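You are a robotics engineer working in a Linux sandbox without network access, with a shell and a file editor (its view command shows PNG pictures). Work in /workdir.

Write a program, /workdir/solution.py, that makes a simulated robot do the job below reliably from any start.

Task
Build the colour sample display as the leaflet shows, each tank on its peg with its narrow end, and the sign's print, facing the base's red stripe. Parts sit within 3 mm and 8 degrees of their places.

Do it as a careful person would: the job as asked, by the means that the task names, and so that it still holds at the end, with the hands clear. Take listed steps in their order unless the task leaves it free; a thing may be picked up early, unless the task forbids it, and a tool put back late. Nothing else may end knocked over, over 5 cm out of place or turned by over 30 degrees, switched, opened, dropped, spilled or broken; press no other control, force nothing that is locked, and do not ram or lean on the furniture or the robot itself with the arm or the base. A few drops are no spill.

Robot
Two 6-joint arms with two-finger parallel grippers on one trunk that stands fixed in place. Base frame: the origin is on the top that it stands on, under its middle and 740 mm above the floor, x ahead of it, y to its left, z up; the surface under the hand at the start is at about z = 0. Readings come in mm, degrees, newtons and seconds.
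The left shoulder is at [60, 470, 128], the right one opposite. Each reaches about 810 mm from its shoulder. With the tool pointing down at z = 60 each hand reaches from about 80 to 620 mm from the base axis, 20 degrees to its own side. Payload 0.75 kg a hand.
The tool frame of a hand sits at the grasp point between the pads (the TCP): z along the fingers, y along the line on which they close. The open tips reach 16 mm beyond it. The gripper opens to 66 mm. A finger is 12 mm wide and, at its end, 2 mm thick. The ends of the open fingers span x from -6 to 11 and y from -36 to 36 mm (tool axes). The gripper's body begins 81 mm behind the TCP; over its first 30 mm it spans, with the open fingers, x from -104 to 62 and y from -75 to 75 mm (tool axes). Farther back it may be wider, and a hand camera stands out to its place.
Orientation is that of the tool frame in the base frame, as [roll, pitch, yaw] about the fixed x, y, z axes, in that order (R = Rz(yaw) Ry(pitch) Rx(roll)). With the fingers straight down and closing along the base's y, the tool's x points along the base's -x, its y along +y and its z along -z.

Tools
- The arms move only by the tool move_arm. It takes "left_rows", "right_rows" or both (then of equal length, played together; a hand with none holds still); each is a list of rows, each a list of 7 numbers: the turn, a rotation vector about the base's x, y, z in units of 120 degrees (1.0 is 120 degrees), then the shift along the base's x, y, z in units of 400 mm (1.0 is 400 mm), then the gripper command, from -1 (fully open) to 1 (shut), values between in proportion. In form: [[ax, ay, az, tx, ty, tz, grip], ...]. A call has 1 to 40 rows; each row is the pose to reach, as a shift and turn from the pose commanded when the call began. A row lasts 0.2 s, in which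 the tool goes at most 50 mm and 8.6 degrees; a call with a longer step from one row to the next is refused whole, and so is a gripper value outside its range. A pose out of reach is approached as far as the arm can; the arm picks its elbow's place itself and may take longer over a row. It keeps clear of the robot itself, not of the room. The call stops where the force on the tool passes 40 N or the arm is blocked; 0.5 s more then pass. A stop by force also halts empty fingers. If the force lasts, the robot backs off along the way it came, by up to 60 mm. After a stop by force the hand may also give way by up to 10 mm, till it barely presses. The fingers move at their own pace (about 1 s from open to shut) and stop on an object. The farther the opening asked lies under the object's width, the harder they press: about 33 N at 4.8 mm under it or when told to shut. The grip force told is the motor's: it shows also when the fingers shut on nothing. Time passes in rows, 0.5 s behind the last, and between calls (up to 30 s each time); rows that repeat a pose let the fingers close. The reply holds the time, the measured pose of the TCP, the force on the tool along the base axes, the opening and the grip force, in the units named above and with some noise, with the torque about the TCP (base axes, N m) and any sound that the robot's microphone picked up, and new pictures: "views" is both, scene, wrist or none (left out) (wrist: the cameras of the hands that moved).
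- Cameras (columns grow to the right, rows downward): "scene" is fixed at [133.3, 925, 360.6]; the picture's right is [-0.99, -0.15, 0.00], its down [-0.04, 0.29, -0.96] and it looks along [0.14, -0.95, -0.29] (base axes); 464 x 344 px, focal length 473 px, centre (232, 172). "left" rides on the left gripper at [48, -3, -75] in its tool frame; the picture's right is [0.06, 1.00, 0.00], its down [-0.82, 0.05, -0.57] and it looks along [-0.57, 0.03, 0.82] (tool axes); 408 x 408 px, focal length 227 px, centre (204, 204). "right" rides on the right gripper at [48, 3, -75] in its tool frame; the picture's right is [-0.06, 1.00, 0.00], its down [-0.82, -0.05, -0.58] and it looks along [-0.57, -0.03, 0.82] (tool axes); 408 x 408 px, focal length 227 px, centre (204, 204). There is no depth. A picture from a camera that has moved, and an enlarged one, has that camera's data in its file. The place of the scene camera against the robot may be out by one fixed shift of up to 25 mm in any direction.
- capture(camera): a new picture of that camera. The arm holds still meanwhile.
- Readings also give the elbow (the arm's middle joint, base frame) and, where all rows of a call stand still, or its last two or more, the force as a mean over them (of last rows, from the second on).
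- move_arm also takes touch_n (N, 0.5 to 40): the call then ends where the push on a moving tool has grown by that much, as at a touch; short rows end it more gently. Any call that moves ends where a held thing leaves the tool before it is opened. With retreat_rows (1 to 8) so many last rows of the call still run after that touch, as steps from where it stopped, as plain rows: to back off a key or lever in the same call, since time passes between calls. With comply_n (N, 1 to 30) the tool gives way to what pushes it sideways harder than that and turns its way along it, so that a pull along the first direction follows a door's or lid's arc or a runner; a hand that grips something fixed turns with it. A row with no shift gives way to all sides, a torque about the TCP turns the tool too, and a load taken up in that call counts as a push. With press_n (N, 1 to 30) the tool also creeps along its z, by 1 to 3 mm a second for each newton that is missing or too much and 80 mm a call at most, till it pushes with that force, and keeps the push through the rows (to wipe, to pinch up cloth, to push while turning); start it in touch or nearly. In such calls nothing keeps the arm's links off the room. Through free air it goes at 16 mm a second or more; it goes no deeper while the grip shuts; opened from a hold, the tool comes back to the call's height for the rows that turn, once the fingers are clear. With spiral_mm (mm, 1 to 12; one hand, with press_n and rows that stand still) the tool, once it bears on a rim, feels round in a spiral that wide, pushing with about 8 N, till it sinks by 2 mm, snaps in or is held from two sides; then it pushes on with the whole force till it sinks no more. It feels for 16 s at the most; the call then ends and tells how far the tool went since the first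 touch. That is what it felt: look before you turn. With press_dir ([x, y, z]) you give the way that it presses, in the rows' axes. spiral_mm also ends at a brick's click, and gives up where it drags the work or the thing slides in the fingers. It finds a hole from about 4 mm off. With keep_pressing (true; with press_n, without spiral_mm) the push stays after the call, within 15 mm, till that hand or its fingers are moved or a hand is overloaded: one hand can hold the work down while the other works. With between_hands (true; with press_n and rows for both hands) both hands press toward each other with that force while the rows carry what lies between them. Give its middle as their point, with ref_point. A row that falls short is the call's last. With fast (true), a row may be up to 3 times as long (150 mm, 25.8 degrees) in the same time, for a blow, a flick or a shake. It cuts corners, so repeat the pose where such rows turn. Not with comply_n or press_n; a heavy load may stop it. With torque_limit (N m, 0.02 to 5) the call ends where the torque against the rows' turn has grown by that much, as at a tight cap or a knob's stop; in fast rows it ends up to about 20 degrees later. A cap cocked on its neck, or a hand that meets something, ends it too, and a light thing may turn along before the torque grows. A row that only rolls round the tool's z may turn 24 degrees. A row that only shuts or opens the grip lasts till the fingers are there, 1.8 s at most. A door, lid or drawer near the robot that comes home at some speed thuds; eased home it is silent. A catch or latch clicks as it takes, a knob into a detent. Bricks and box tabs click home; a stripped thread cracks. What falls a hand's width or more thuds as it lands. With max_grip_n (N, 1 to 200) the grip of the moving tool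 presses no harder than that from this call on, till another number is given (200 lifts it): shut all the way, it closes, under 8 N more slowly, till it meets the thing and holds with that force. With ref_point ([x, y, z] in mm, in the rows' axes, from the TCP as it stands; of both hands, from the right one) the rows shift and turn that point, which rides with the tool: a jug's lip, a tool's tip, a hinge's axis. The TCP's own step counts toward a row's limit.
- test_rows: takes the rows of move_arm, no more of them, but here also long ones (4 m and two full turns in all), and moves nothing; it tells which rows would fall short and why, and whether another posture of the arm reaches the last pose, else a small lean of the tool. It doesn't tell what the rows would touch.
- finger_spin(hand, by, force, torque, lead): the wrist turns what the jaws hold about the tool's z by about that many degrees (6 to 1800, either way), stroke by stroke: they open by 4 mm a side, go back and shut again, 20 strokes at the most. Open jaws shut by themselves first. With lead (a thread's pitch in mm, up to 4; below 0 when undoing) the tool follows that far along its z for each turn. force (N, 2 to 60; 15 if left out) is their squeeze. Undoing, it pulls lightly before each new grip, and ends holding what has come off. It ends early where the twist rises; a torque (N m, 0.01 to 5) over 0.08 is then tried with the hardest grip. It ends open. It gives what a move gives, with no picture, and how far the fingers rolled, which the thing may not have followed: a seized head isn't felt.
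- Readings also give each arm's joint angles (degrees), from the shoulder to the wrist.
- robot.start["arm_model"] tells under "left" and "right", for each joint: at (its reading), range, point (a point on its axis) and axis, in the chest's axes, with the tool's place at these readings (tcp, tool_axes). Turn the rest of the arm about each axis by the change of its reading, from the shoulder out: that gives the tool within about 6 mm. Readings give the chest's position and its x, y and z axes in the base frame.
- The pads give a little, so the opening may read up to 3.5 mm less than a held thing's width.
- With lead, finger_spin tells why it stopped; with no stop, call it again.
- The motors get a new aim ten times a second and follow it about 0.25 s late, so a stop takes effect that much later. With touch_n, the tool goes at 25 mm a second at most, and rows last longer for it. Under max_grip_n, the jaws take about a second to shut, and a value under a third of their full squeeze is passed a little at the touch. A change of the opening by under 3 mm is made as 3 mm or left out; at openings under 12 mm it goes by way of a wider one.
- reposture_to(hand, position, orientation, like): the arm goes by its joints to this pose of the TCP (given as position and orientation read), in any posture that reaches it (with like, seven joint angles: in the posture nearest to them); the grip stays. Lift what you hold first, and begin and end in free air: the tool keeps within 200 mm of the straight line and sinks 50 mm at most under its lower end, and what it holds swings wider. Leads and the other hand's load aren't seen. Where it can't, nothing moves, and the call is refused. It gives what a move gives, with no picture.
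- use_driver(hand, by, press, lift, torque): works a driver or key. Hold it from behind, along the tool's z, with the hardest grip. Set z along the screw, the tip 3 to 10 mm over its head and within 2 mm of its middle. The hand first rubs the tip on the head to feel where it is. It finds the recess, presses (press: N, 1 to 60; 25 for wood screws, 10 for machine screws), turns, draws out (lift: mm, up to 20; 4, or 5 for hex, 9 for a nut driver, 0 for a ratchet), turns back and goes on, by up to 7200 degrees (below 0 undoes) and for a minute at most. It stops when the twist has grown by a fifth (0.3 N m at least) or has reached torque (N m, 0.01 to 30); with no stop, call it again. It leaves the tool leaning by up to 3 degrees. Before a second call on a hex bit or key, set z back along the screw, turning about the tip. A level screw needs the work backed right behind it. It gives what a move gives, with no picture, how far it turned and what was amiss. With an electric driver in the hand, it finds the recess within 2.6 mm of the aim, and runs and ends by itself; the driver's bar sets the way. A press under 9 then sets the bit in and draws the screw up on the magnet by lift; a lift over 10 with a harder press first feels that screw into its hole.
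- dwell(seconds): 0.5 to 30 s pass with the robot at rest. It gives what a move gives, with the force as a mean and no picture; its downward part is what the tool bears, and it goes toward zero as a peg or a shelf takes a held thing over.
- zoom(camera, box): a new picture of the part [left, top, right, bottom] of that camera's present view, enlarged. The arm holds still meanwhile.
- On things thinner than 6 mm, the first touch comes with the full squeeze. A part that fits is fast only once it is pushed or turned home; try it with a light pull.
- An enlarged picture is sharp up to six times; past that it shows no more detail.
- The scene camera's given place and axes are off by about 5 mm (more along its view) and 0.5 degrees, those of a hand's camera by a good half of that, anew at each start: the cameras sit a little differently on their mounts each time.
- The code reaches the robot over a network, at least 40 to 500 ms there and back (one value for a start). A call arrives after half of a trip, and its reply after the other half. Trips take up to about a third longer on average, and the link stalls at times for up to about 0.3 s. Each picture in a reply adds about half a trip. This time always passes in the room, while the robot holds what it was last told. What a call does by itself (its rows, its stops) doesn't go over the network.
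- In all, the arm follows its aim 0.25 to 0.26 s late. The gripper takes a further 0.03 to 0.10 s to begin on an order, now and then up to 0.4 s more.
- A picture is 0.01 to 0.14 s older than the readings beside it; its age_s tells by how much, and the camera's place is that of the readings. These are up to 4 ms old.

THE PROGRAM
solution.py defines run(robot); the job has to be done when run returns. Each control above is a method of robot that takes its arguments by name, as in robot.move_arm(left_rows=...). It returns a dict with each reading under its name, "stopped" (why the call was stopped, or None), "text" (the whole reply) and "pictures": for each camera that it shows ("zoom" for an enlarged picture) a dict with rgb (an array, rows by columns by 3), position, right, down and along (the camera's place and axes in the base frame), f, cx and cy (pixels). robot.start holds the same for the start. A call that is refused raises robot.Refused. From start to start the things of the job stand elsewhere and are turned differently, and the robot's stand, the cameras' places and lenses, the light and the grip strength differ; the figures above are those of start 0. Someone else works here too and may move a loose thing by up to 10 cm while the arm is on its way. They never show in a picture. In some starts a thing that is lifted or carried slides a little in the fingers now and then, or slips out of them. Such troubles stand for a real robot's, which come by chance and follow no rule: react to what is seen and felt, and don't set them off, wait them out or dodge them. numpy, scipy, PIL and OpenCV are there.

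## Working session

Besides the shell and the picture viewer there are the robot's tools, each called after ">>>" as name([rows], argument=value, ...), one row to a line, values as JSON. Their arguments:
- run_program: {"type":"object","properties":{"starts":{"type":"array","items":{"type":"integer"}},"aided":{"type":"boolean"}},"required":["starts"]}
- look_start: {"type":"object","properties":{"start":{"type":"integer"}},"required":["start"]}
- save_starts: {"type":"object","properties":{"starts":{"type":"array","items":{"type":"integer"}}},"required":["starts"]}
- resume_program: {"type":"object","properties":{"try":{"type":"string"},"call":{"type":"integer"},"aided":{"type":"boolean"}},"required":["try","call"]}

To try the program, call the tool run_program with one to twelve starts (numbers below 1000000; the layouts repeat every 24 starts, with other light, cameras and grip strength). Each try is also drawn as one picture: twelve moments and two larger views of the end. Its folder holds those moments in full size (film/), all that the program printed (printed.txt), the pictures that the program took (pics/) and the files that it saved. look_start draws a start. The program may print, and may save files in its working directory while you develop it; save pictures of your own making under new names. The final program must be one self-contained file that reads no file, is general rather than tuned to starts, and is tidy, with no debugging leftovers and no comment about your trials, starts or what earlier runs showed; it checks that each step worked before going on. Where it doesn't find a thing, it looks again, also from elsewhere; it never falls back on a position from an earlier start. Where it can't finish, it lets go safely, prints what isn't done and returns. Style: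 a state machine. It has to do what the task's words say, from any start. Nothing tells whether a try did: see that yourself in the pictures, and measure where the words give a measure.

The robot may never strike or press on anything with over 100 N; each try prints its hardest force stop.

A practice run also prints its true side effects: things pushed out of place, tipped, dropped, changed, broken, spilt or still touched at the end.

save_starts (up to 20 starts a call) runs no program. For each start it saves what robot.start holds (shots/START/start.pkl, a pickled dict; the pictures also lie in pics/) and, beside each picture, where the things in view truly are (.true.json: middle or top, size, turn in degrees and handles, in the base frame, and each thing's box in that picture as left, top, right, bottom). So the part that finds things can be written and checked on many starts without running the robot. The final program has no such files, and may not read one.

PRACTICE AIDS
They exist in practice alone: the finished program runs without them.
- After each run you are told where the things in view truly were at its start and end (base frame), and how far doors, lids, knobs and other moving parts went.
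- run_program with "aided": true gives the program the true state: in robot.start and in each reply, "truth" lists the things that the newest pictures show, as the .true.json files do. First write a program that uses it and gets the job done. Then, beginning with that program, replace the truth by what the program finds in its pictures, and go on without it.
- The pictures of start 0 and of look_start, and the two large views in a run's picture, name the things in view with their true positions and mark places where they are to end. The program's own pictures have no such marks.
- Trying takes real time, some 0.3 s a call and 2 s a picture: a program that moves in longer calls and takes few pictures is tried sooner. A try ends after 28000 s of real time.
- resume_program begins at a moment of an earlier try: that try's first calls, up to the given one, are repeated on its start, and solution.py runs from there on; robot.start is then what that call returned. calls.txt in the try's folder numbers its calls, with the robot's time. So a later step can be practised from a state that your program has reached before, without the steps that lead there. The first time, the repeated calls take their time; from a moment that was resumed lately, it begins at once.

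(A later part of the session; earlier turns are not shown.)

```bash
cd /workdir; cat src/e_find.py src/f_cell.py src/g_calibrate.py
```

```text
# ----------------------------------------------------------------------------------------------
# Finding things by their colour. Hues are log(red/green) and log(blue/green), relative to the table's wood.
# ----------------------------------------------------------------------------------------------
HUES = {'wood': (0.02, -0.03), 'grey': (-0.15, 0.27), 'blue': (-0.40, 0.80), 'purple': (0.25, 0.85),
        'red': (0.85, 0.33), 'orange': (0.52, -0.38), 'yellow': (0.05, -0.85), 'green': (-0.78, -0.17),
        'teal': (-0.90, 0.32)}
SHADES = {'black': (-9, -0.35), 'white': (-0.3, 9), 'pale': (-0.6, 9)}


def tones(rgb):
    logs = np.log(cv2.GaussianBlur(rgb.astype(np.float32), (0, 0), 1) + 8)
    return np.dstack([logs[..., 0] - logs[..., 1], logs[..., 2] - logs[..., 1], logs.mean(2)])


def wood_tone(views):
    """How the table looks to the camera that took these views."""
    pixels = np.vstack([tones(view.rgb)[::3, ::3][view.blind[::3, ::3] == 0] for view in views])
    wood = np.median(pixels[abs(pixels[:, 0] - pixels[:, 1] - 0.55) < 0.33], axis=0)
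    for _ in range(3):
        wood = np.median(pixels[np.linalg.norm(pixels[:, :2] - wood[:2], axis=1) < 0.12], axis=0)
    return wood


def coloured(view, colour):
    """The view's pixels of that colour."""
    if view.hues is None:
        tone = tones(view.rgb) - view.arm.wood
        hues = np.array(list(HUES.values()), np.float32)
        view.hues = (np.clip(tone[..., :2], (-0.9, -0.75), 0.9) @ hues.T - (hues ** 2).sum(1) / 2).argmax(2).astype(np.uint8)
        view.shade = tone[..., 2]
    if colour == 'printed':
        return ~coloured(view, 'wood')
    if colour in SHADES:
        return coloured(view, 'grey') & (view.shade > SHADES[colour][0]) & (view.shade < SHADES[colour][1])
    return view.hues == list(HUES).index(colour)


def lying(shape, *turns):
    """The poses in which the shape, so turned, rests on the table with its middle over the origin."""
    return [pose(-R @ shape.middle * (1, 1, 0) - (shape.corners @ R[2]).min() * Z, R) for R in turns]


def probes(shape, section, step, count=40):
    """Points on the shape and just round it, in the plane of its broadest section."""
    steps = np.arange(-70, 71) * step
    points = apply(section, grid(steps, steps, [0]))
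    solid = (shape.distances(points) < 0).reshape(len(steps), -1).astype(np.uint8)
    order = np.random.default_rng(0).permutation(len(points))
    inward, outward = (cv2.distanceTransform(mask, cv2.DIST_L2, 3).ravel()[order] for mask in (solid, 1 - solid))
    points = points[order]
    return (np.vstack([points[inward > 3.5][:15], points[(inward > 1.5) & (inward < 3.5)][:count - 15]]),
            points[(outward > 2) & (outward < 4.5)][:count])


class Kind:
    """How a shape is found: its probes, the poses in which it may rest, and how far off a find may be."""
    sure = 0.86

    def __init__(self, shape, inside_and_around, rests, turn, shift, two_ways=False, area=TABLE):
        self.shape, (self.inside, self.around), self.rests = shape, inside_and_around, np.array(rests)
        self.turn, self.shift = np.broadcast_to(turn, 3), np.broadcast_to(shift, 3)
        self.two_ways, self.area = two_ways, area

    def spread(self, T):
        return play(T, self.turn, self.shift, pose(apply(T, self.shape.middle), level(T)))

    def ways_round(self, T):
        """T, and T turned round if the colour's patch doesn't tell the two apart."""
        middle = pose(apply(T, self.inside.mean(0)))
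        return [T, middle @ HALF_TURN @ inv(middle) @ T][:1 + self.two_ways]

    def upsets(self, T):
        """Other ways up in which the shape may lie about there after a fall."""
        return []

    def merit(self, fit):
        return fit.score


class ShelfKind(Kind):
    """The plain underside fits the pegged face as well, so both ways up are always tried."""
    sure = np.inf

    def upsets(self, T):
        return [T @ pose(-6 * Z, rx(180))]

    def merit(self, fit):
        return fit.score + 40 * (tilt_of(fit.T) < 90)


class TankKind(Kind):
    """A tank is hunted as if it stood. It may also lie on its side or its back, with its narrow end dipping."""

    def spread(self, T):
        if tilt_of(T) < 45:
            return super().spread(T)
        return play(T, (4, 10, 12), (4, 4, 0.8), pose(apply(T, TANK.middle), level(T)))

    def upsets(self, T):
        rests = lying(TANK, np.eye(3), *(rx(8) @ ry(side * roll) for roll in (102, 132, 165) for side in (-1, 1)))
        return [P @ rest for P in self.ways_round(pose(apply(T, TANK.middle) * (1, 1, 0), level(T))) for rest in rests]

    def merit(self, fit):
        return fit.quality + 0.04 * (tilt_of(fit.T) < 45)


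def hunt(views, kind, colour, things, rng):
    """Poses at which the kind covers pixels of the colour and no more, as (contrast, pose)."""
    area, maps = kind.area, []
    for view in views:
        mine = coloured(view, colour)
        hidden = view.mask([solid for thing in things for solid in thing.solids()])
        alike = view.mask([solid for thing in things for solid in thing.solids(colour)])
        unknown = (view.blind | cv2.dilate(alike, np.ones((5, 5), np.uint8)) | hidden & ~mine) > 0
        mine = cv2.morphologyEx((mine & ~unknown).astype(np.uint8), cv2.MORPH_OPEN, np.ones((2, 2), np.uint8))
        pixels = np.argwhere(mine)[:, ::-1]
        spots, rays = view.on_plane(pixels, 20), unit(view.rays(pixels))
        rays = rays[((spots[:, :2] > area[0]) & (spots[:, :2] < area[1])).all(1) & (rays[:, 2] < -0.5)]
        if len(rays) > 12:
            layers = cv2.GaussianBlur(np.dstack([mine, ~unknown]).astype(np.float32), (0, 0), 1.2)
            layers[[0, -1]] = layers[:, [0, -1]] = 0
            maps.append((view, layers, np.c_[np.broadcast_to(view.eye, rays.shape), rays]))
    if not maps:
        return []
    seeds = np.vstack([seeds for _, _, seeds in maps])

    def contrast(poses):
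        points = apply(poses, np.vstack([kind.inside, kind.around])).astype(np.float32)
        sums = 0
        for view, layers, _ in maps:
            local = (points - view.eye.astype(np.float32)) @ view.T[:3, :3].astype(np.float32)
            scale = np.float32(view.f) / np.maximum(local[..., 2], 1)
            u, v = (local[..., k] * scale + np.float32(view.centre[k]) for k in range(2))
            sums = sums + cv2.remap(layers, u, v, cv2.INTER_LINEAR)
        inside, around = (part.mean(1) for part in np.split(sums, [len(kind.inside)], 1))
        return inside[:, 0] / (inside[:, 1] + 0.25) - around[:, 0] / (around[:, 1] + 0.05)

    def leaders(poses, count):
        poses = poses[((poses[:, :2, 3] > area[0]) & (poses[:, :2, 3] < area[1])).all(1)]
        poses, chosen = poses[np.argsort(-contrast(poses))] if len(poses) else poses, []
        while len(poses) and len(chosen) < count:
            chosen.append(poses[0])
            alike = (poses[:, :3, :3] * poses[0, :3, :3]).sum((1, 2)) > 1 + 2 * np.cos(30 * RAD)
            poses = poses[~alike | (np.linalg.norm(poses[:, :3, 3] - poses[0, :3, 3], axis=1) > 0.4 * size)]
        return np.array(chosen).reshape(-1, 4, 4)

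    count, size, middle = 4000, norm(kind.shape.box[0] - kind.shape.middle), pose(kind.shape.middle)
    poses = pose(R=rz(rng.uniform(-180, 180, count))) @ rng.choice(kind.rests, count)
    points = np.einsum('nij,nj->ni', poses[:, :3], np.c_[rng.choice(kind.inside, count), np.ones(count)])
    eyes, rays = np.split(rng.choice(seeds, count), 2, 1)
    poses = shifted(poses, eyes + rays * (points - eyes)[:, 2:] / rays[:, 2:] - points)
    reach = np.r_[[6 * kind.turn[:2].min()] * 2, 60, size, size, 4 * kind.shift[2]]
    for step in np.geomspace(0.3, 0.02, 10):
        best = leaders(poses, 12)
        poses = np.repeat(best @ middle, 50, 0)
        jitter = step * reach * rng.standard_normal((len(poses), 6)) * rng.random((len(poses), 1))
        poses = np.vstack([best, nudge(poses, jitter) @ inv(middle)])
    poses = leaders(poses, 6)
    return list(zip(contrast(poses), poses)) if len(poses) else []


def on_leaflet(xs, ups):
    return apply(pose((0, 1, 2), rx(55)), grid(xs, ups, [0]))


def stock_kind(shape):
    """The parts in the rack are found together, by the sign's colour."""
    return Kind(shape, [apply(IN_RACK[2], points) for points in probes(SIGN, pose(R=rx(90)), 2.5)],
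                [pose(RACK_TOP * Z)], (0.5, 0.5, 2), (6, 6, 1), True)


STRIPE = rectangle(0, -78.6, 0.5, 129, 6)
KINDS = {kind.shape: kind for kind in (
    Kind(BASE, probes(BASE, pose(-5 * Z), 3), [pose(BASE_TOP * Z)], (0.2, 0.2, 3), (6, 6, 0.7), True),
    Kind(LEAFLET, (on_leaflet((-198, -180, -90, 0, 90, 180, 198), (12, 35, 80, 150)), np.vstack([
        on_leaflet((-226, 226), (0, 15, 30, 50, 75)), grid(range(-200, 201, 40), [-13], [0])])),
        [pose((0, -95, 0))], (0.5, 0.2, 4), (12, 9, 1.5), area=np.array([(400, -300), (800, 300)])),
    ShelfKind(SHELF, probes(SHELF, pose(-3 * Z), 2.5),
              [pose(6 * Z), pose(22 * Z), pose(15 * Z, ry(5)), pose(20 * Z, rx(17))], (7, 3, 2), (5, 4, 4)),
    Kind(PANEL, probes(PANEL, pose(R=ry(90)), 2, 120), lying(PANEL, *ry([-90, -78, 78, 90]))
         + [shifted(T, RACK_TOP * Z) for T in lying(PANEL, *ry([-90, -57, -38, -22, 22, 38, 57, 90]))], 6, 6),
    Kind(SIGN, probes(SIGN, pose(R=rx(90)), 2), lying(SIGN, rx(90), rx(-90)), 3, 4),
    TankKind(TANK, probes(TANK, pose(11 * Z), 1.6), [np.eye(4)], (0.3, 0.3, 10), (4, 4, 0.25), True))}


# ----------------------------------------------------------------------------------------------
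# The work cell: what stands where, getting about in it, and looking at it
# ----------------------------------------------------------------------------------------------
MARGIN, FLOOR_MARGIN = 16.0, 45.0
UNSEEN_TABLE = solid_shape(grid((-60, 800), (-700, 900), (0, 110)), grid((580, 900), (260, 900), (0, 320)))
UNSEEN_LEAFLET = solid_shape(np.vstack([grid((460, 800), (-270, 320), [0]), grid((645, 800), (-270, 320), [270])]))
POSTER_ROLLS = grid((-165, 0), (930, 1500), (0, 320))
WALLS = solid_shape(grid((0, 200), (-200, 2000), (0, 900)), grid((-2000, 200), (-200, 0), (0, 900)), POSTER_ROLLS)
CLUTTER = solid_shape(grid((150, 900), (0, 600), (0, 80)))
NEAREST_CORNER = np.array([735.0, -580, 0])


class Thing:
    """Something on the table. T is None while its pose is unknown; it was picked from source, and last known near."""

    def __init__(self, name, shape, colour, T=None):
        self.name, self.shape, self.colour, self.T = name, shape, colour, T
        self.kind, self.holder, self.place, self.seated = KINDS.get(shape), None, None, False
        self.source = self.near = None

    @property
    def body(self):
        return self.shape, self.T if self.holder is None else self.holder.tool @ inv(self.holder.grasp)

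    def solids(self, colour=None):
        """Its solids; given a colour, only those that may show it."""
        shape, T = self.body
        if colour in (None, 'printed', *SHADES) and shape is not RACK or self.colour in ('printed', colour):
            return [apply(T, solid) for solid in shape.solids]
        return [apply(T, STRIPE)] * (shape is BASE and colour == 'red')


class Cell:
    """Both arms and what is known of the things."""

    def __init__(self, robot):
        self.robot = robot
        self.arms = self.left, self.right = Arm(robot, 'left'), Arm(robot, 'right')
        self.left.other, self.right.other = self.right, self.left
        self.base, self.rack = Thing('base', BASE, 'black'), Thing('rack', RACK, 'wood')
        self.leaflet, self.sign = Thing('leaflet', LEAFLET, 'printed'), Thing('sign', SIGN, 'teal')
        self.panels = [Thing('side panel', PANEL, 'pale') for _ in range(2)]
        self.shelves = [Thing('shelf', SHELF, 'white') for _ in range(2)]
        self.tanks = [Thing(colour + ' tank', TANK, colour) for colour in UPPER_ROW + LOWER_ROW]
        self.parts = self.panels + self.shelves + self.tanks + [self.sign]
        places = ([(x, 9, 0) for x in SLOTS] + [(0, -36, 36), (0, 28, 74)]
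                  + [(x, y, z) for y, z in ((28, 74), (-36, 36)) for x in PEGS] + [(0, 70, 76)])
        for part, place in zip(self.parts, places):
            part.place = pose(place)
        self.things = [self.base, self.rack, self.leaflet] + self.parts
        self.walls = Thing('walls', WALLS, 'printed', pose(NEAREST_CORNER))
        self.room = [Thing('fixtures', FIXTURES, 'printed', np.eye(4)), self.walls]
        self.rng = np.random.default_rng(0)

    @property
    def racked(self):
        """The parts that have not been taken from the rack, with their poses in it."""
        return {part: P for part, P in zip(self.panels + [self.sign], IN_RACK) if part.source is None}

    def free_arms(self, point):
        """The arms that hold nothing, the nearest to the point first."""
        return sorted((arm for arm in self.arms if arm.part is None), key=lambda arm: norm(arm.shoulder - point))

    def move_display(self, T):
        self.base.T = T
        for part in self.parts:
            if part.seated:
                part.T = T @ part.place

    def bodies(self, *skip):
        return [thing.body for thing in self.things if thing.T is not None and thing not in skip]

    def known(self, *skip):
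        """The room and the things that have been located."""
        things = self.room + [thing for thing in self.things if thing.T is not None and thing not in skip]
        if self.rack.T is not None:
            things.append(Thing('clutter', CLUTTER, 'printed', pose((self.rack.T[1, 3] + 92) * Y)))
        return things

    def obstacles(self, *skip):
        """All that is known, and whatever may be where nothing has been located yet."""
        unseen = [UNSEEN_TABLE] * (self.rack.T is None) + [UNSEEN_LEAFLET] * (self.leaflet.T is None)
        return [thing.body for thing in self.known(*skip)] + [(shape, np.eye(4)) for shape in unseen]

    def landing(self, part):
        """Where a part that has left the fingers is to be looked for first: at its source, or else right below."""
        if norm((part.T - part.source)[:2, 3]) < 40:
            return part.source
        poses = shifted(part.T, -np.outer(np.arange(0, 500), Z))
        spheres = placed(poses, np.pad(part.shape.skin, ((0, 0), (0, 1))))
        return poses[(np.minimum(gaps(spheres, self.bodies(part)), heights(spheres)) < 0.5).argmax()]

    def clearance(self, arm, qs, alone=False):
        """For each joint vector, the room round the arm and its load. MARGIN is enough to travel."""
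        load = None if arm.part is None else apply(inv(arm.grasp), arm.part.shape.skin)
        spheres = arm.spheres(qs, arm.opening, load)
        room = np.minimum(gaps(spheres, self.obstacles(arm.part)), heights(spheres) * MARGIN / FLOOR_MARGIN)
        room = np.min([room, arm.own_gaps(qs, arm.opening, load)] + [40 * effort(qs - q) for q in arm.bumps], 0)
        return room if alone else np.minimum(room, gaps(spheres, arm.other.bodies(), 60.0) / 2)

    # Getting about
    def passable(self, arm, a, b, ends):
        """Whether the straight way between two joint vectors is clear. Next to the route's ends, less room will do."""
        qs = np.linspace(a, b, int((abs(b - a) * LEVERS).sum() / 18) + 2)
        corners = apply(arm.forward(qs), HAND_REACH)
        need = MARGIN
        for q, room in ends:
            away = np.linalg.norm(corners - apply(arm.forward(q), HAND_REACH), axis=2).max(1)
            need = np.minimum(need, room - 1.5 + 0.15 * np.maximum(away - 30, 0))
        return all((self.clearance(arm, qs[k::4]) >= need[k::4]).all() for k in (2, 0, 1, 3) if k < len(qs))

    def vias(self, arm, start, goal):
        """Joint vectors worth passing through: first those that lead up and away from the ends, then any."""
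        def hoisted(q, angle):
            return q + angle * np.array([0, -1, 0, 0, 1, 0])

        yield goal
        for step in (1, 2, 3.5, 6):
            for q in (start, goal):
                tool = arm.tool_at(q)
                yield hoisted(q, 5 * step)
                yield from (arm.joints_for(T) for T in (shifted(tool, 35 * step * Z), tool @ pose(-35 * step * Z)))
                around = arm.joints_for(shifted(tool, 25 * step * unit(self.rng.standard_normal((24, 3)))))
                yield around[self.clearance(arm, around).argmax()]
            yield hoisted((start + goal) / 2, 7 * step)
        for _ in range(150):
            shares = np.clip(self.rng.normal(self.rng.random(), 0.4, 6), 0, 1)
            yield hoisted(start + (goal - start) * shares + self.rng.normal(0, 12, 6), self.rng.uniform(0, 35))

    def route(self, arm, goal):
        """Joint vectors that lead to the goal through free air, or None. Ways are grown from both ends."""
        def extended(ways, q):
            nearest = sorted(ways, key=lambda way: effort(way[-1] - q))[:2]
            return next((way + [q] for way in nearest if self.passable(arm, way[-1], q, ends)), None)

        ends = list(zip((arm.q, goal), self.clearance(arm, np.array([arm.q, goal]))))
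        trees = [[arm.q]], [[goal]]
        for q in self.vias(arm, arm.q, goal):
            out, back = (extended(ways, q if q is goal else np.clip(q, LOW + 2, HIGH - 2)) for ways in trees)
            if out and back:
                way, route = out + back[-2::-1], []
                while len(way) > 1:
                    k = next(k for k in range(len(way) - 1, 0, -1) if k == 1 or self.passable(arm, way[0], way[k], ends))
                    way = way[k:]
                    route.append(way[0])
                return route
            for ways, way in zip(trees, (out, back)):
                if way and q is not goal:
                    ways.append(way)
        return None

    def travel(self, arm, goal):
        """Takes the arm to a joint vector, after parking the other arm if that is in the way. False if it can't."""
        if abs(goal - arm.q).max() < 1:
            return True
        crowded = gaps(arm.spheres(goal[None], MAX_OPENING), arm.other.bodies(), 60.0)[0] < 2 * MARGIN
        way = None if crowded and arm.other.part is None else self.route(arm, goal)
        if way is None and arm.other.part is None and abs(arm.other.q - PARKED).max() > 5:
            arm.other.drive(self.route(arm.other, PARKED) or [])
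            way = self.route(arm, goal)
        arm.drive(way or [])
        return way is not None

    # Looking
    def look(self, arm, points=None):
        """A view from the arm's camera, enlarged round the points if any are given."""
        box = None if points is None else arm.box_round(points)
        if box is None:
            picture = self.robot.capture(camera=arm.name)['pictures'][arm.name]
        else:
            picture = self.robot.zoom(camera=arm.name, box=box)['pictures']['zoom']
        return View(arm, picture)

    def viewpoints(self, arm, targets, distances, count):
        """Free joint vectors from which the camera has one of the target points before it, at such a distance."""
        size = 3000
        yaw, lean, roll = (self.rng.uniform(*limits, size) for limits in ((-180, 180), (-40, 65), (-35, 35)))
        R = upright(yaw, lean, roll)
        sight = R @ unit(np.array([-0.15, 0, 1]))
        eyes = self.rng.choice(targets, size) - sight * self.rng.uniform(*distances, (size, 1))
        tools = pose(eyes - R @ arm.mount[:3, 3], R)
        tools = tools[arm.room(tools) > 7][:3 * count]
        if not len(tools):
            return []
        qs = arm.joints_for(tools)
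        qs = qs[np.argsort(effort(qs - arm.q) * self.rng.random(len(qs)))][:2 * count]
        return qs[self.clearance(arm, qs, alone=arm.other.part is None) >= MARGIN][:count]

    def go_to_best(self, arm, qs, worth):
        """Goes to the viewpoint whose camera is worth most, given the way there. False if none can be reached."""
        values = np.array([worth(Camera(arm, q)) / (1 + effort(q - arm.q) / 25) for q in qs])
        return any(values[k] > 0 and self.travel(arm, qs[k]) for k in np.argsort(-values)[:4])

    def look_from_best(self, arm, qs, worth, points=None):
        return self.look(arm, points) if self.go_to_best(arm, qs, worth) else None


def effort(turns):
    """Roughly the seconds that such turns of the joints take."""
    return np.linalg.norm(turns * [1.2, 1.3, 1.1, 1, 1, 1], axis=-1) / 40


LEVERS = np.array([9.0, 10, 7, 4, 4, 2.5])
HAND_REACH = np.array([(-120, 0, 60), (120, 0, 60), (0, 78, -90), (0, -78, -90)])


# ----------------------------------------------------------------------------------------------
# Calibration: the base, seen from many postures, shows how the cameras and joints differ from their readings
# ----------------------------------------------------------------------------------------------
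BASE_SPREAD = np.array([0.1, 0.1, 30, 100, 100, 0.5])
SIGHTING_NOISE = np.diag([0.07] * 3 + [0.35] * 3) ** 2
STRAY_FAULT = 5.0
Sighting = collections.namedtuple('Sighting', 'seen weight score')


class Calibration:
    """Estimates the errors of both arms and the base's pose; z holds them in units of their spreads."""

    def __init__(self, arms, base):
        self.arms, self.first_guess = arms, base
        self.z = np.zeros(2 * len(ERROR_SPREAD) + 6)
        self.covariance = np.eye(len(self.z))
        self.sightings, self.faults = {}, {}

    def base(self, z=None):
        return nudge(self.first_guess, (self.z if z is None else z)[-6:] * BASE_SPREAD)

    def errors(self, arm, z):
        return z[:-6].reshape(2, -1)[self.arms.index(arm)] * ERROR_SPREAD

    def misses(self, arm, qs, seen):
        """How far the base, so seen at these joint vectors, is off its pose, and how that changes with z."""
        here, *near = (difference(arm.camera_at(qs, self.errors(arm, z)) @ seen, self.base(z))
                       for z in self.z + 0.01 * np.eye(len(self.z) + 1, len(self.z), -1))
        return here, 100 * np.stack(near - here, -1)

    def doubt(self, arm, qs):
        """For each joint vector, the covariance of where the base will appear."""
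        J = self.misses(arm, qs, inv(arm.camera_at(qs)) @ self.base())[1]
        return J @ self.covariance @ np.swapaxes(J, 1, 2) + SIGHTING_NOISE

    def add(self, view, fit):
        """Takes in a sighting of the base, unless that view has given a better one."""
        if view not in self.sightings or fit.score > self.sightings[view].score:
            weight = np.linalg.cholesky(np.linalg.inv(fit.covariance + SIGHTING_NOISE)).T
            self.sightings[view] = Sighting(inv(view.T) @ fit.T, weight, fit.score)

    def agreement(self, arm):
        """By how many the arm's sightings that fit in outnumber its stray ones."""
        return sum(1 if fault < STRAY_FAULT else -1 for view, fault in self.faults.items() if view.arm is arm)

    def solve(self):
        """Finds the z that most sightings agree on."""
        def settled(z, scales):
            for scale in scales:
                trust = 1 / (1 + (np.linalg.norm(faults + J @ (z - self.z), axis=1) / scale) ** 2) ** 2
                hessian = np.einsum('n,nki,nkj->ij', trust, J, J) + np.eye(len(z))
                z = np.linalg.solve(hessian, np.einsum('n,nki,nk->i', trust, J, J @ self.z - faults))
            sizes = np.linalg.norm(faults + J @ (z - self.z), axis=1)
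            return (sizes ** 2 / (1 + (sizes / scales[-1]) ** 2)).sum() + z @ z, z, hessian, sizes

        groups = {arm: [view for view in self.sightings if view.arm is arm] for arm in self.arms}
        views = sum(groups.values(), [])
        weights = np.array([self.sightings[view].weight for view in views])
        for _ in range(3):
            faults, J = map(np.concatenate, zip(*(
                self.misses(arm, [view.q for view in own], [self.sightings[view].seen for view in own])
                for arm, own in groups.items() if own)))
            faults, J = np.einsum('nij,nj->ni', weights, faults), weights @ J
            _, self.z, hessian, sizes = min((settled(self.z, np.geomspace(first, 1.2 * STRAY_FAULT, 12))
                                             for first in (1.2 * STRAY_FAULT, 100)), key=lambda result: result[0])
        self.covariance, self.faults = np.linalg.inv(hessian), dict(zip(views, sizes))
        for arm in self.arms:
            arm.errors = self.errors(arm, self.z)
            arm.slop = UNCALIBRATED_SLOP * np.clip(1 - self.agreement(arm) / 4, 0, 1)
```

```bash
cd /workdir; cat src/h_scout.py
```

```text
# ----------------------------------------------------------------------------------------------
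# Scouting: surveying the table, and finding and measuring the things on it
# ----------------------------------------------------------------------------------------------
SPOTS = grid(np.arange(0, 800, 30), np.arange(-690, 470, 30), [15])
PRINTED_BAND = grid(range(-90, 91, 3), [0], range(38, 62, 3))


class Scout:
    """Takes the pictures of the table. views holds those of the survey. Once wary, it reckons with fallen things."""

    def __init__(self, cell):
        self.cell = cell
        self.views, self.plain, self.looked_last, self.wary = [], None, None, False

    def explore(self, arm, worth):
        """Looks over the spots that are worth most, and marks down those that were seen."""
        def seen(camera):
            ways = SPOTS - camera.eye
            ranges = np.linalg.norm(ways, axis=1)
            return camera.sees(SPOTS, 10) * np.clip(2.4 * -ways[:, 2] / ranges - 1.1, 0, 1) * (ranges < 650)

        cell = self.cell
        arm.set_opening(MAX_OPENING)
        worth *= cell.walls.shape.distances(apply(inv(cell.walls.T), SPOTS)) > -110 * (cell.rack.T is None)
        near = worth * (np.linalg.norm(SPOTS - arm.shoulder, axis=1) < 720) + 1e-9
        qs = cell.viewpoints(arm, cell.rng.choice(SPOTS, 200, p=near / near.sum()), (330, 520), 70)
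        view = cell.look_from_best(arm, qs, lambda camera: seen(camera) @ worth)
        if view is not None:
            worth *= 1 - 0.8 * seen(view) * unhidden(SPOTS + 15 * Z, view.eye, cell.bodies())
        return view

    def survey(self, arm, count):
        """Looks over the arm's own side of the table, and learns how its camera sees the wood."""
        worth = np.clip(1 - arm.side * SPOTS[:, 1] / 120, 0, 1)
        self.views += [view for view in (self.explore(arm, worth) for _ in range(count)) if view is not None]
        arm.wood = wood_tone([view for view in self.views if view.arm is arm] or [self.cell.look(arm)])

    # Calibrating
    def sight_base(self, view):
        """The base's fit in this one view, without any knowledge of its place; None if it doesn't show."""
        fits = []
        for contrast, T in hunt([view], KINDS[BASE], 'black', [], self.cell.rng)[:2]:
            for guess in (T, T @ HALF_TURN):
                stripe = apply(guess, grid(range(-110, 111, 20), range(-95, -60, 4), [0]))
                if contrast > 0.3 and share_of(view, 'red', stripe) > 0.12:
                    fits.append(locate([view], BASE, guess, play(guess, (2.5, 2.5, 4), 9)))
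        best = max(fits, key=lambda fit: fit.score, default=None)
        return best if best is not None and best.quality > 0.65 and best.found > 80 else None

    def first_sighting(self):
        """A calibration begun from the survey's sights of the base; None if there are none."""
        fits = {view: fit for view in self.views for fit in [self.sight_base(view)] if fit is not None}
        if not fits:
            return None
        T = max(fits.values(), key=lambda fit: fit.score).T
        calibration = Calibration(self.cell.arms, pose(T[:3, 3] * (1, 1, 0) + BASE_TOP * Z, rz(yaw_of(T))))
        for view, fit in fits.items():
            calibration.add(view, fit)
        calibration.solve()
        return calibration

    def sight_again(self, view, calibration):
        """Looks for the base where the calibration has it, and anywhere else if it doesn't show well there."""
        view.follow_calibration()
        spread = 1.3 * np.linalg.cholesky(calibration.doubt(view.arm, view.q[None])[0]).T
        fits = [locate([view], BASE, calibration.base(), spread)]
        if fits[0].quality < 0.8 and view not in calibration.sightings:
            fits.append(self.sight_base(view))
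        for fit in fits:
            if fit is not None and fit.quality > 0.65:
                calibration.add(view, fit)

    def calibrate(self, arm, calibration, count):
        """Adds sightings from the postures that tell most, till so many agree. False if they won't."""
        def worth(camera):
            covariance = expected_covariance(camera, BASE, base, []) + SIGHTING_NOISE
            whole = camera.sees(apply(base, KINDS[BASE].inside)).mean()
            return whole * np.linalg.slogdet(np.eye(6) + np.linalg.solve(covariance, doubts[bytes(camera.q)]))[1]

        for turn in range(1, 3 * count):
            base = calibration.base()
            qs = self.cell.viewpoints(arm, base[None, :3, 3], (235, 380), 60)
            doubts = dict(zip(map(bytes, qs), calibration.doubt(arm, qs))) if len(qs) else {}
            view = self.cell.look_from_best(arm, qs, worth)
            if view is not None:
                self.sight_again(view, calibration)
                calibration.solve()
            if turn % 4 == 0:
                for view in [view for view in calibration.sightings if view.arm is arm]:
                    self.sight_again(view, calibration)
                calibration.solve()
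            if turn >= count and calibration.agreement(arm) >= count:
                return True
        return False

    # What the survey shows
    def measure_walls(self):
        """Puts the walls where the table's wood ends."""
        def end(ends, lines):
            for reach, points in zip(ends, lines):
                wood = np.concatenate([colour_at(view, 'wood', points) for view in self.views])
                if wood.sum() < 0.5 * len(wood) + 2:
                    break
            return reach

        xs, ys = np.arange(740, 801, 10), np.arange(-585, -700, -10)
        self.cell.walls.T = pose((end(xs, [grid([x], range(-560, -380, 15), [0]) for x in xs]) - 5,
                                  end(ys, [grid(range(200, 700, 30), [y], [0]) for y in ys]) + 5, 0))

    def bare(self, points):
        """Which of these points are over plain wood."""
        size = np.ptp(TABLE, axis=0) // 5
        if self.plain is None:
            squares = grid(*(np.arange(low, high, 5) + 2.5 for low, high in TABLE.T), [0])
            votes = np.zeros(len(squares))
            for view in self.views:
                seen = np.flatnonzero(view.sees(squares) & (unit(view.eye - squares)[:, 2] > 0.65))
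                seen = seen[unhidden(squares[seen] + Z, view.eye, self.cell.bodies())]
                u, v = view.project(squares[seen]).round().astype(int).T
                smooth = view.edge_distances()[1][:, v, u].min(0) > 8
                votes[seen] += np.where(coloured(view, 'wood')[v, u] & smooth, 1, -2)
            self.plain = cv2.erode((votes > 0).reshape(size).astype(np.uint8), np.ones((3, 3), np.uint8))
        i, j = np.moveaxis(np.clip((points[..., :2] - TABLE[0]) // 5, 0, size - 1).astype(int), -1, 0)
        return self.plain[i, j] > 0

    # Finding things
    def identify(self, thing, views, decoys=()):
        """The likeliest pose at which the views show the thing's colour in its shape, or None."""
        cell, kind, fits = self.cell, thing.kind, []
        bodies = cell.bodies(thing)
        finds = hunt(views, kind, thing.colour, cell.known(thing) + list(decoys), cell.rng)
        for contrast, T in finds[:4]:
            if contrast > max(0.15, 0.6 * finds[0][0]) and not any(quality > 0.68 for _, quality, _ in fits):
                clearest = sorted(views, key=lambda view: -clarity(view, kind, T, bodies))[:3]
                for guess in kind.ways_round(T):
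                    fit = locate(clearest, kind.shape, guess, kind.spread(guess), bodies, 0.68)
                    fits.append((contrast, fit.quality - sunk(kind, fit.T, bodies), fit.T))
        fits = [(contrast + quality, T) for contrast, quality, T in fits
                if quality > 0.45 or self.wary and contrast > 0.5]
        return max(fits, key=lambda fit: fit[0], default=(0, None))[1]

    def recognise(self, thing, view, guesses, spread, fallen=False):
        """Whether the view shows the thing at about one of the guesses. If so, its pose is brought up to date."""
        def fits(poses):
            return [locate([view], thing.shape, T, spread(T), bodies, 0.75) for T in poses]

        kind, bodies = thing.kind, self.cell.bodies(thing)
        best = max(fits(guesses), key=lambda fit: fit.score)
        for _ in range(2 * fallen):
            if best.quality > kind.sure or not shows_colour(view, thing, best.T, bodies):
                break
            before, best = best, max([best] + fits(kind.upsets(best.T)), key=kind.merit)
            if best is before:
                break
        least = 0.67 if fallen and thing.shape in (PANEL, SHELF, SIGN) else 0.55
        if best.quality < least or best.found < 20 or not shows_colour(view, thing, best.T, bodies):
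            return False
        thing.T = best.T
        return True

    def look_closely(self, arm, thing):
        """A view from where the arm's camera best shows how the thing lies, or None if it can't get there."""
        def worth(camera):
            share = (camera.sees(inside) & unhidden(inside, camera.eye, bodies)).mean()
            return share ** 2 / (0.7 + pose_error(camera, shape, T, bodies, apply(T, shape.box)))

        cell, (shape, T) = self.cell, thing.body
        inside, bodies, size = apply(T, thing.kind.inside), cell.bodies(thing), norm(shape.box[0] - shape.middle)
        arm.set_opening(MAX_OPENING)
        qs = cell.viewpoints(arm, apply(T, [shape.middle]), (150 + 0.5 * size, 350 + 0.5 * size), 40)
        return cell.look_from_best(arm, qs, worth, round_about(thing, 25))

    def inspect(self, thing):
        """A close look at where the thing should be. Returns whether it is there, and the arm that looked."""
        for arm in self.cell.free_arms(apply(thing.T, thing.shape.middle)):
            view = self.look_closely(arm, thing)
            if view is not None:
                self.looked_last = arm
                there = self.recognise(thing, view, thing.kind.ways_round(thing.T), thing.kind.spread, self.wary)
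                if there and thing.shape is SIGN:
                    thing.T = print_side_right(view, thing.T)
                return there, arm
        return False, None

    def find(self, thing):
        """Makes sure where the thing is: looks where it was, else round there, else all over the table."""
        cell, misses, decoys = self.cell, [], {}
        worth = np.ones(len(SPOTS))
        for T in (thing.T, thing.near):
            if T is not None:
                worth += 10 * np.exp(-(np.linalg.norm((SPOTS - T[:3, 3])[:, :2], axis=1) / 170) ** 2)
        for turn in range(20):
            view = None
            if thing.T is not None:
                there, arm = self.inspect(thing)
                if there:
                    return True
                middle = apply(thing.T, thing.shape.middle)
                if any(norm(middle - miss) < 35 for miss in misses):
                    decoys[turn] = Thing('decoy', thing.shape, 'printed', thing.T)
                misses += [middle] * (turn > 0)
                thing.T, view = None, arm and cell.look(arm)
            if view is None:
                spot = cell.rng.choice(SPOTS, p=worth ** 2 / (worth ** 2).sum())
                view = self.explore(cell.free_arms(spot)[0], worth)
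            if view is not None:
                thing.T = self.identify(thing, [view], [decoys[since] for since in decoys if since > turn - 7])
        thing.T = None
        return False

    def find_rack(self):
        """Finds the rack by the parts that stand in it."""
        cell, racked = self.cell, self.cell.racked.items()
        stock = Thing('stock', Group([(part.shape, P) for part, P in racked]), 'teal', cell.rack.T)
        stock.kind = stock_kind(stock.shape)
        for thing in [cell.rack, *cell.racked]:
            thing.T = None
        if stock.T is None:
            stock.T = self.identify(stock, self.views)
        cell.rack.T = stock.T
        if self.find(stock):
            for part, P in racked:
                part.T = stock.T @ P
        cell.rack.T = stock.T
        return stock.T is not None


def round_about(thing, margin):
    shape, T = thing.body
    return apply(T, shape.box + margin * np.sign(shape.box - shape.middle))


def clarity(camera, kind, T, bodies):
    """How much of the shape the camera has in view, and how near and how squarely."""
    points = apply(T, kind.inside)
    way = camera.eye - points.mean(0)
    share = (camera.sees(points) & unhidden(points, camera.eye, bodies)).mean()
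    return share ** 2 * way[2] / norm(way) ** 2


def sunk(kind, T, bodies):
    """The share of the shape that would be inside the table or the bodies."""
    points = apply(T, kind.inside)
    return (np.min([points[:, 2]] + [shape.distances(apply(inv(P), points)) for shape, P in bodies], 0) < -2.5).mean()


def colour_at(view, colour, points):
    """For those of the points that are in view, whether they have this colour."""
    u, v = view.project(points[view.sees(points)]).round().astype(int).T
    return coloured(view, colour)[v, u]


def share_of(view, colour, points):
    marks = colour_at(view, colour, points)
    return marks.sum() / (len(marks) + 1)


def shows_colour(view, thing, T, bodies):
    """Whether the thing's colour is there. The shade of flat parts goes with the angle, and the sign's hue as well."""
    points = apply(T, thing.kind.inside)
    points = points[view.sees(points)]
    marks = unhidden(points, view.eye, bodies)
    if thing.shape in (TANK, PANEL, SHELF):
        marks &= colour_at(view, thing.colour if thing.shape is TANK else 'grey', points)
    return marks.sum() > 0.35 * (len(marks) + 1)


def print_side_right(view, T):
    """The sign's pose T, turned round if the face in view belies where its print is."""
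    way = unit(view.eye - T[:3, 3]) @ -T[:3, 1]
    band = colour_at(view, 'teal', apply(T, PRINTED_BAND))
    if abs(way) > 0.3 and len(band) > 150 and (band.mean() > 0.97 if way > 0 else band.mean() < 0.8):
        return T @ HALF_TURN
    return T


def expected_covariance(camera, shape, T, others):
    """How well a picture from this camera would give the shape's pose."""
    points, normals = outline(camera, shape, T, others, 6)
    J = np.einsum('ni,nij->nj', normals, camera.jacobian(apply(T, points), T[:3, 3]))
    return np.linalg.inv(J.T @ J + 0.01 * np.eye(6))


def pose_error(camera, shape, T, others, points, axes=np.eye(3)):
    """By about how many mm along the axes a picture from this camera would misplace the points, as parts of the shape."""
    J = np.concatenate([np.cross(points[:, None] - T[:3, 3], axes) * RAD, np.tile(axes, (len(points), 1, 1))], 2)
    return np.sqrt(np.einsum('nij,jk,nik', J, expected_covariance(camera, shape, T, others), J) / len(points))
```

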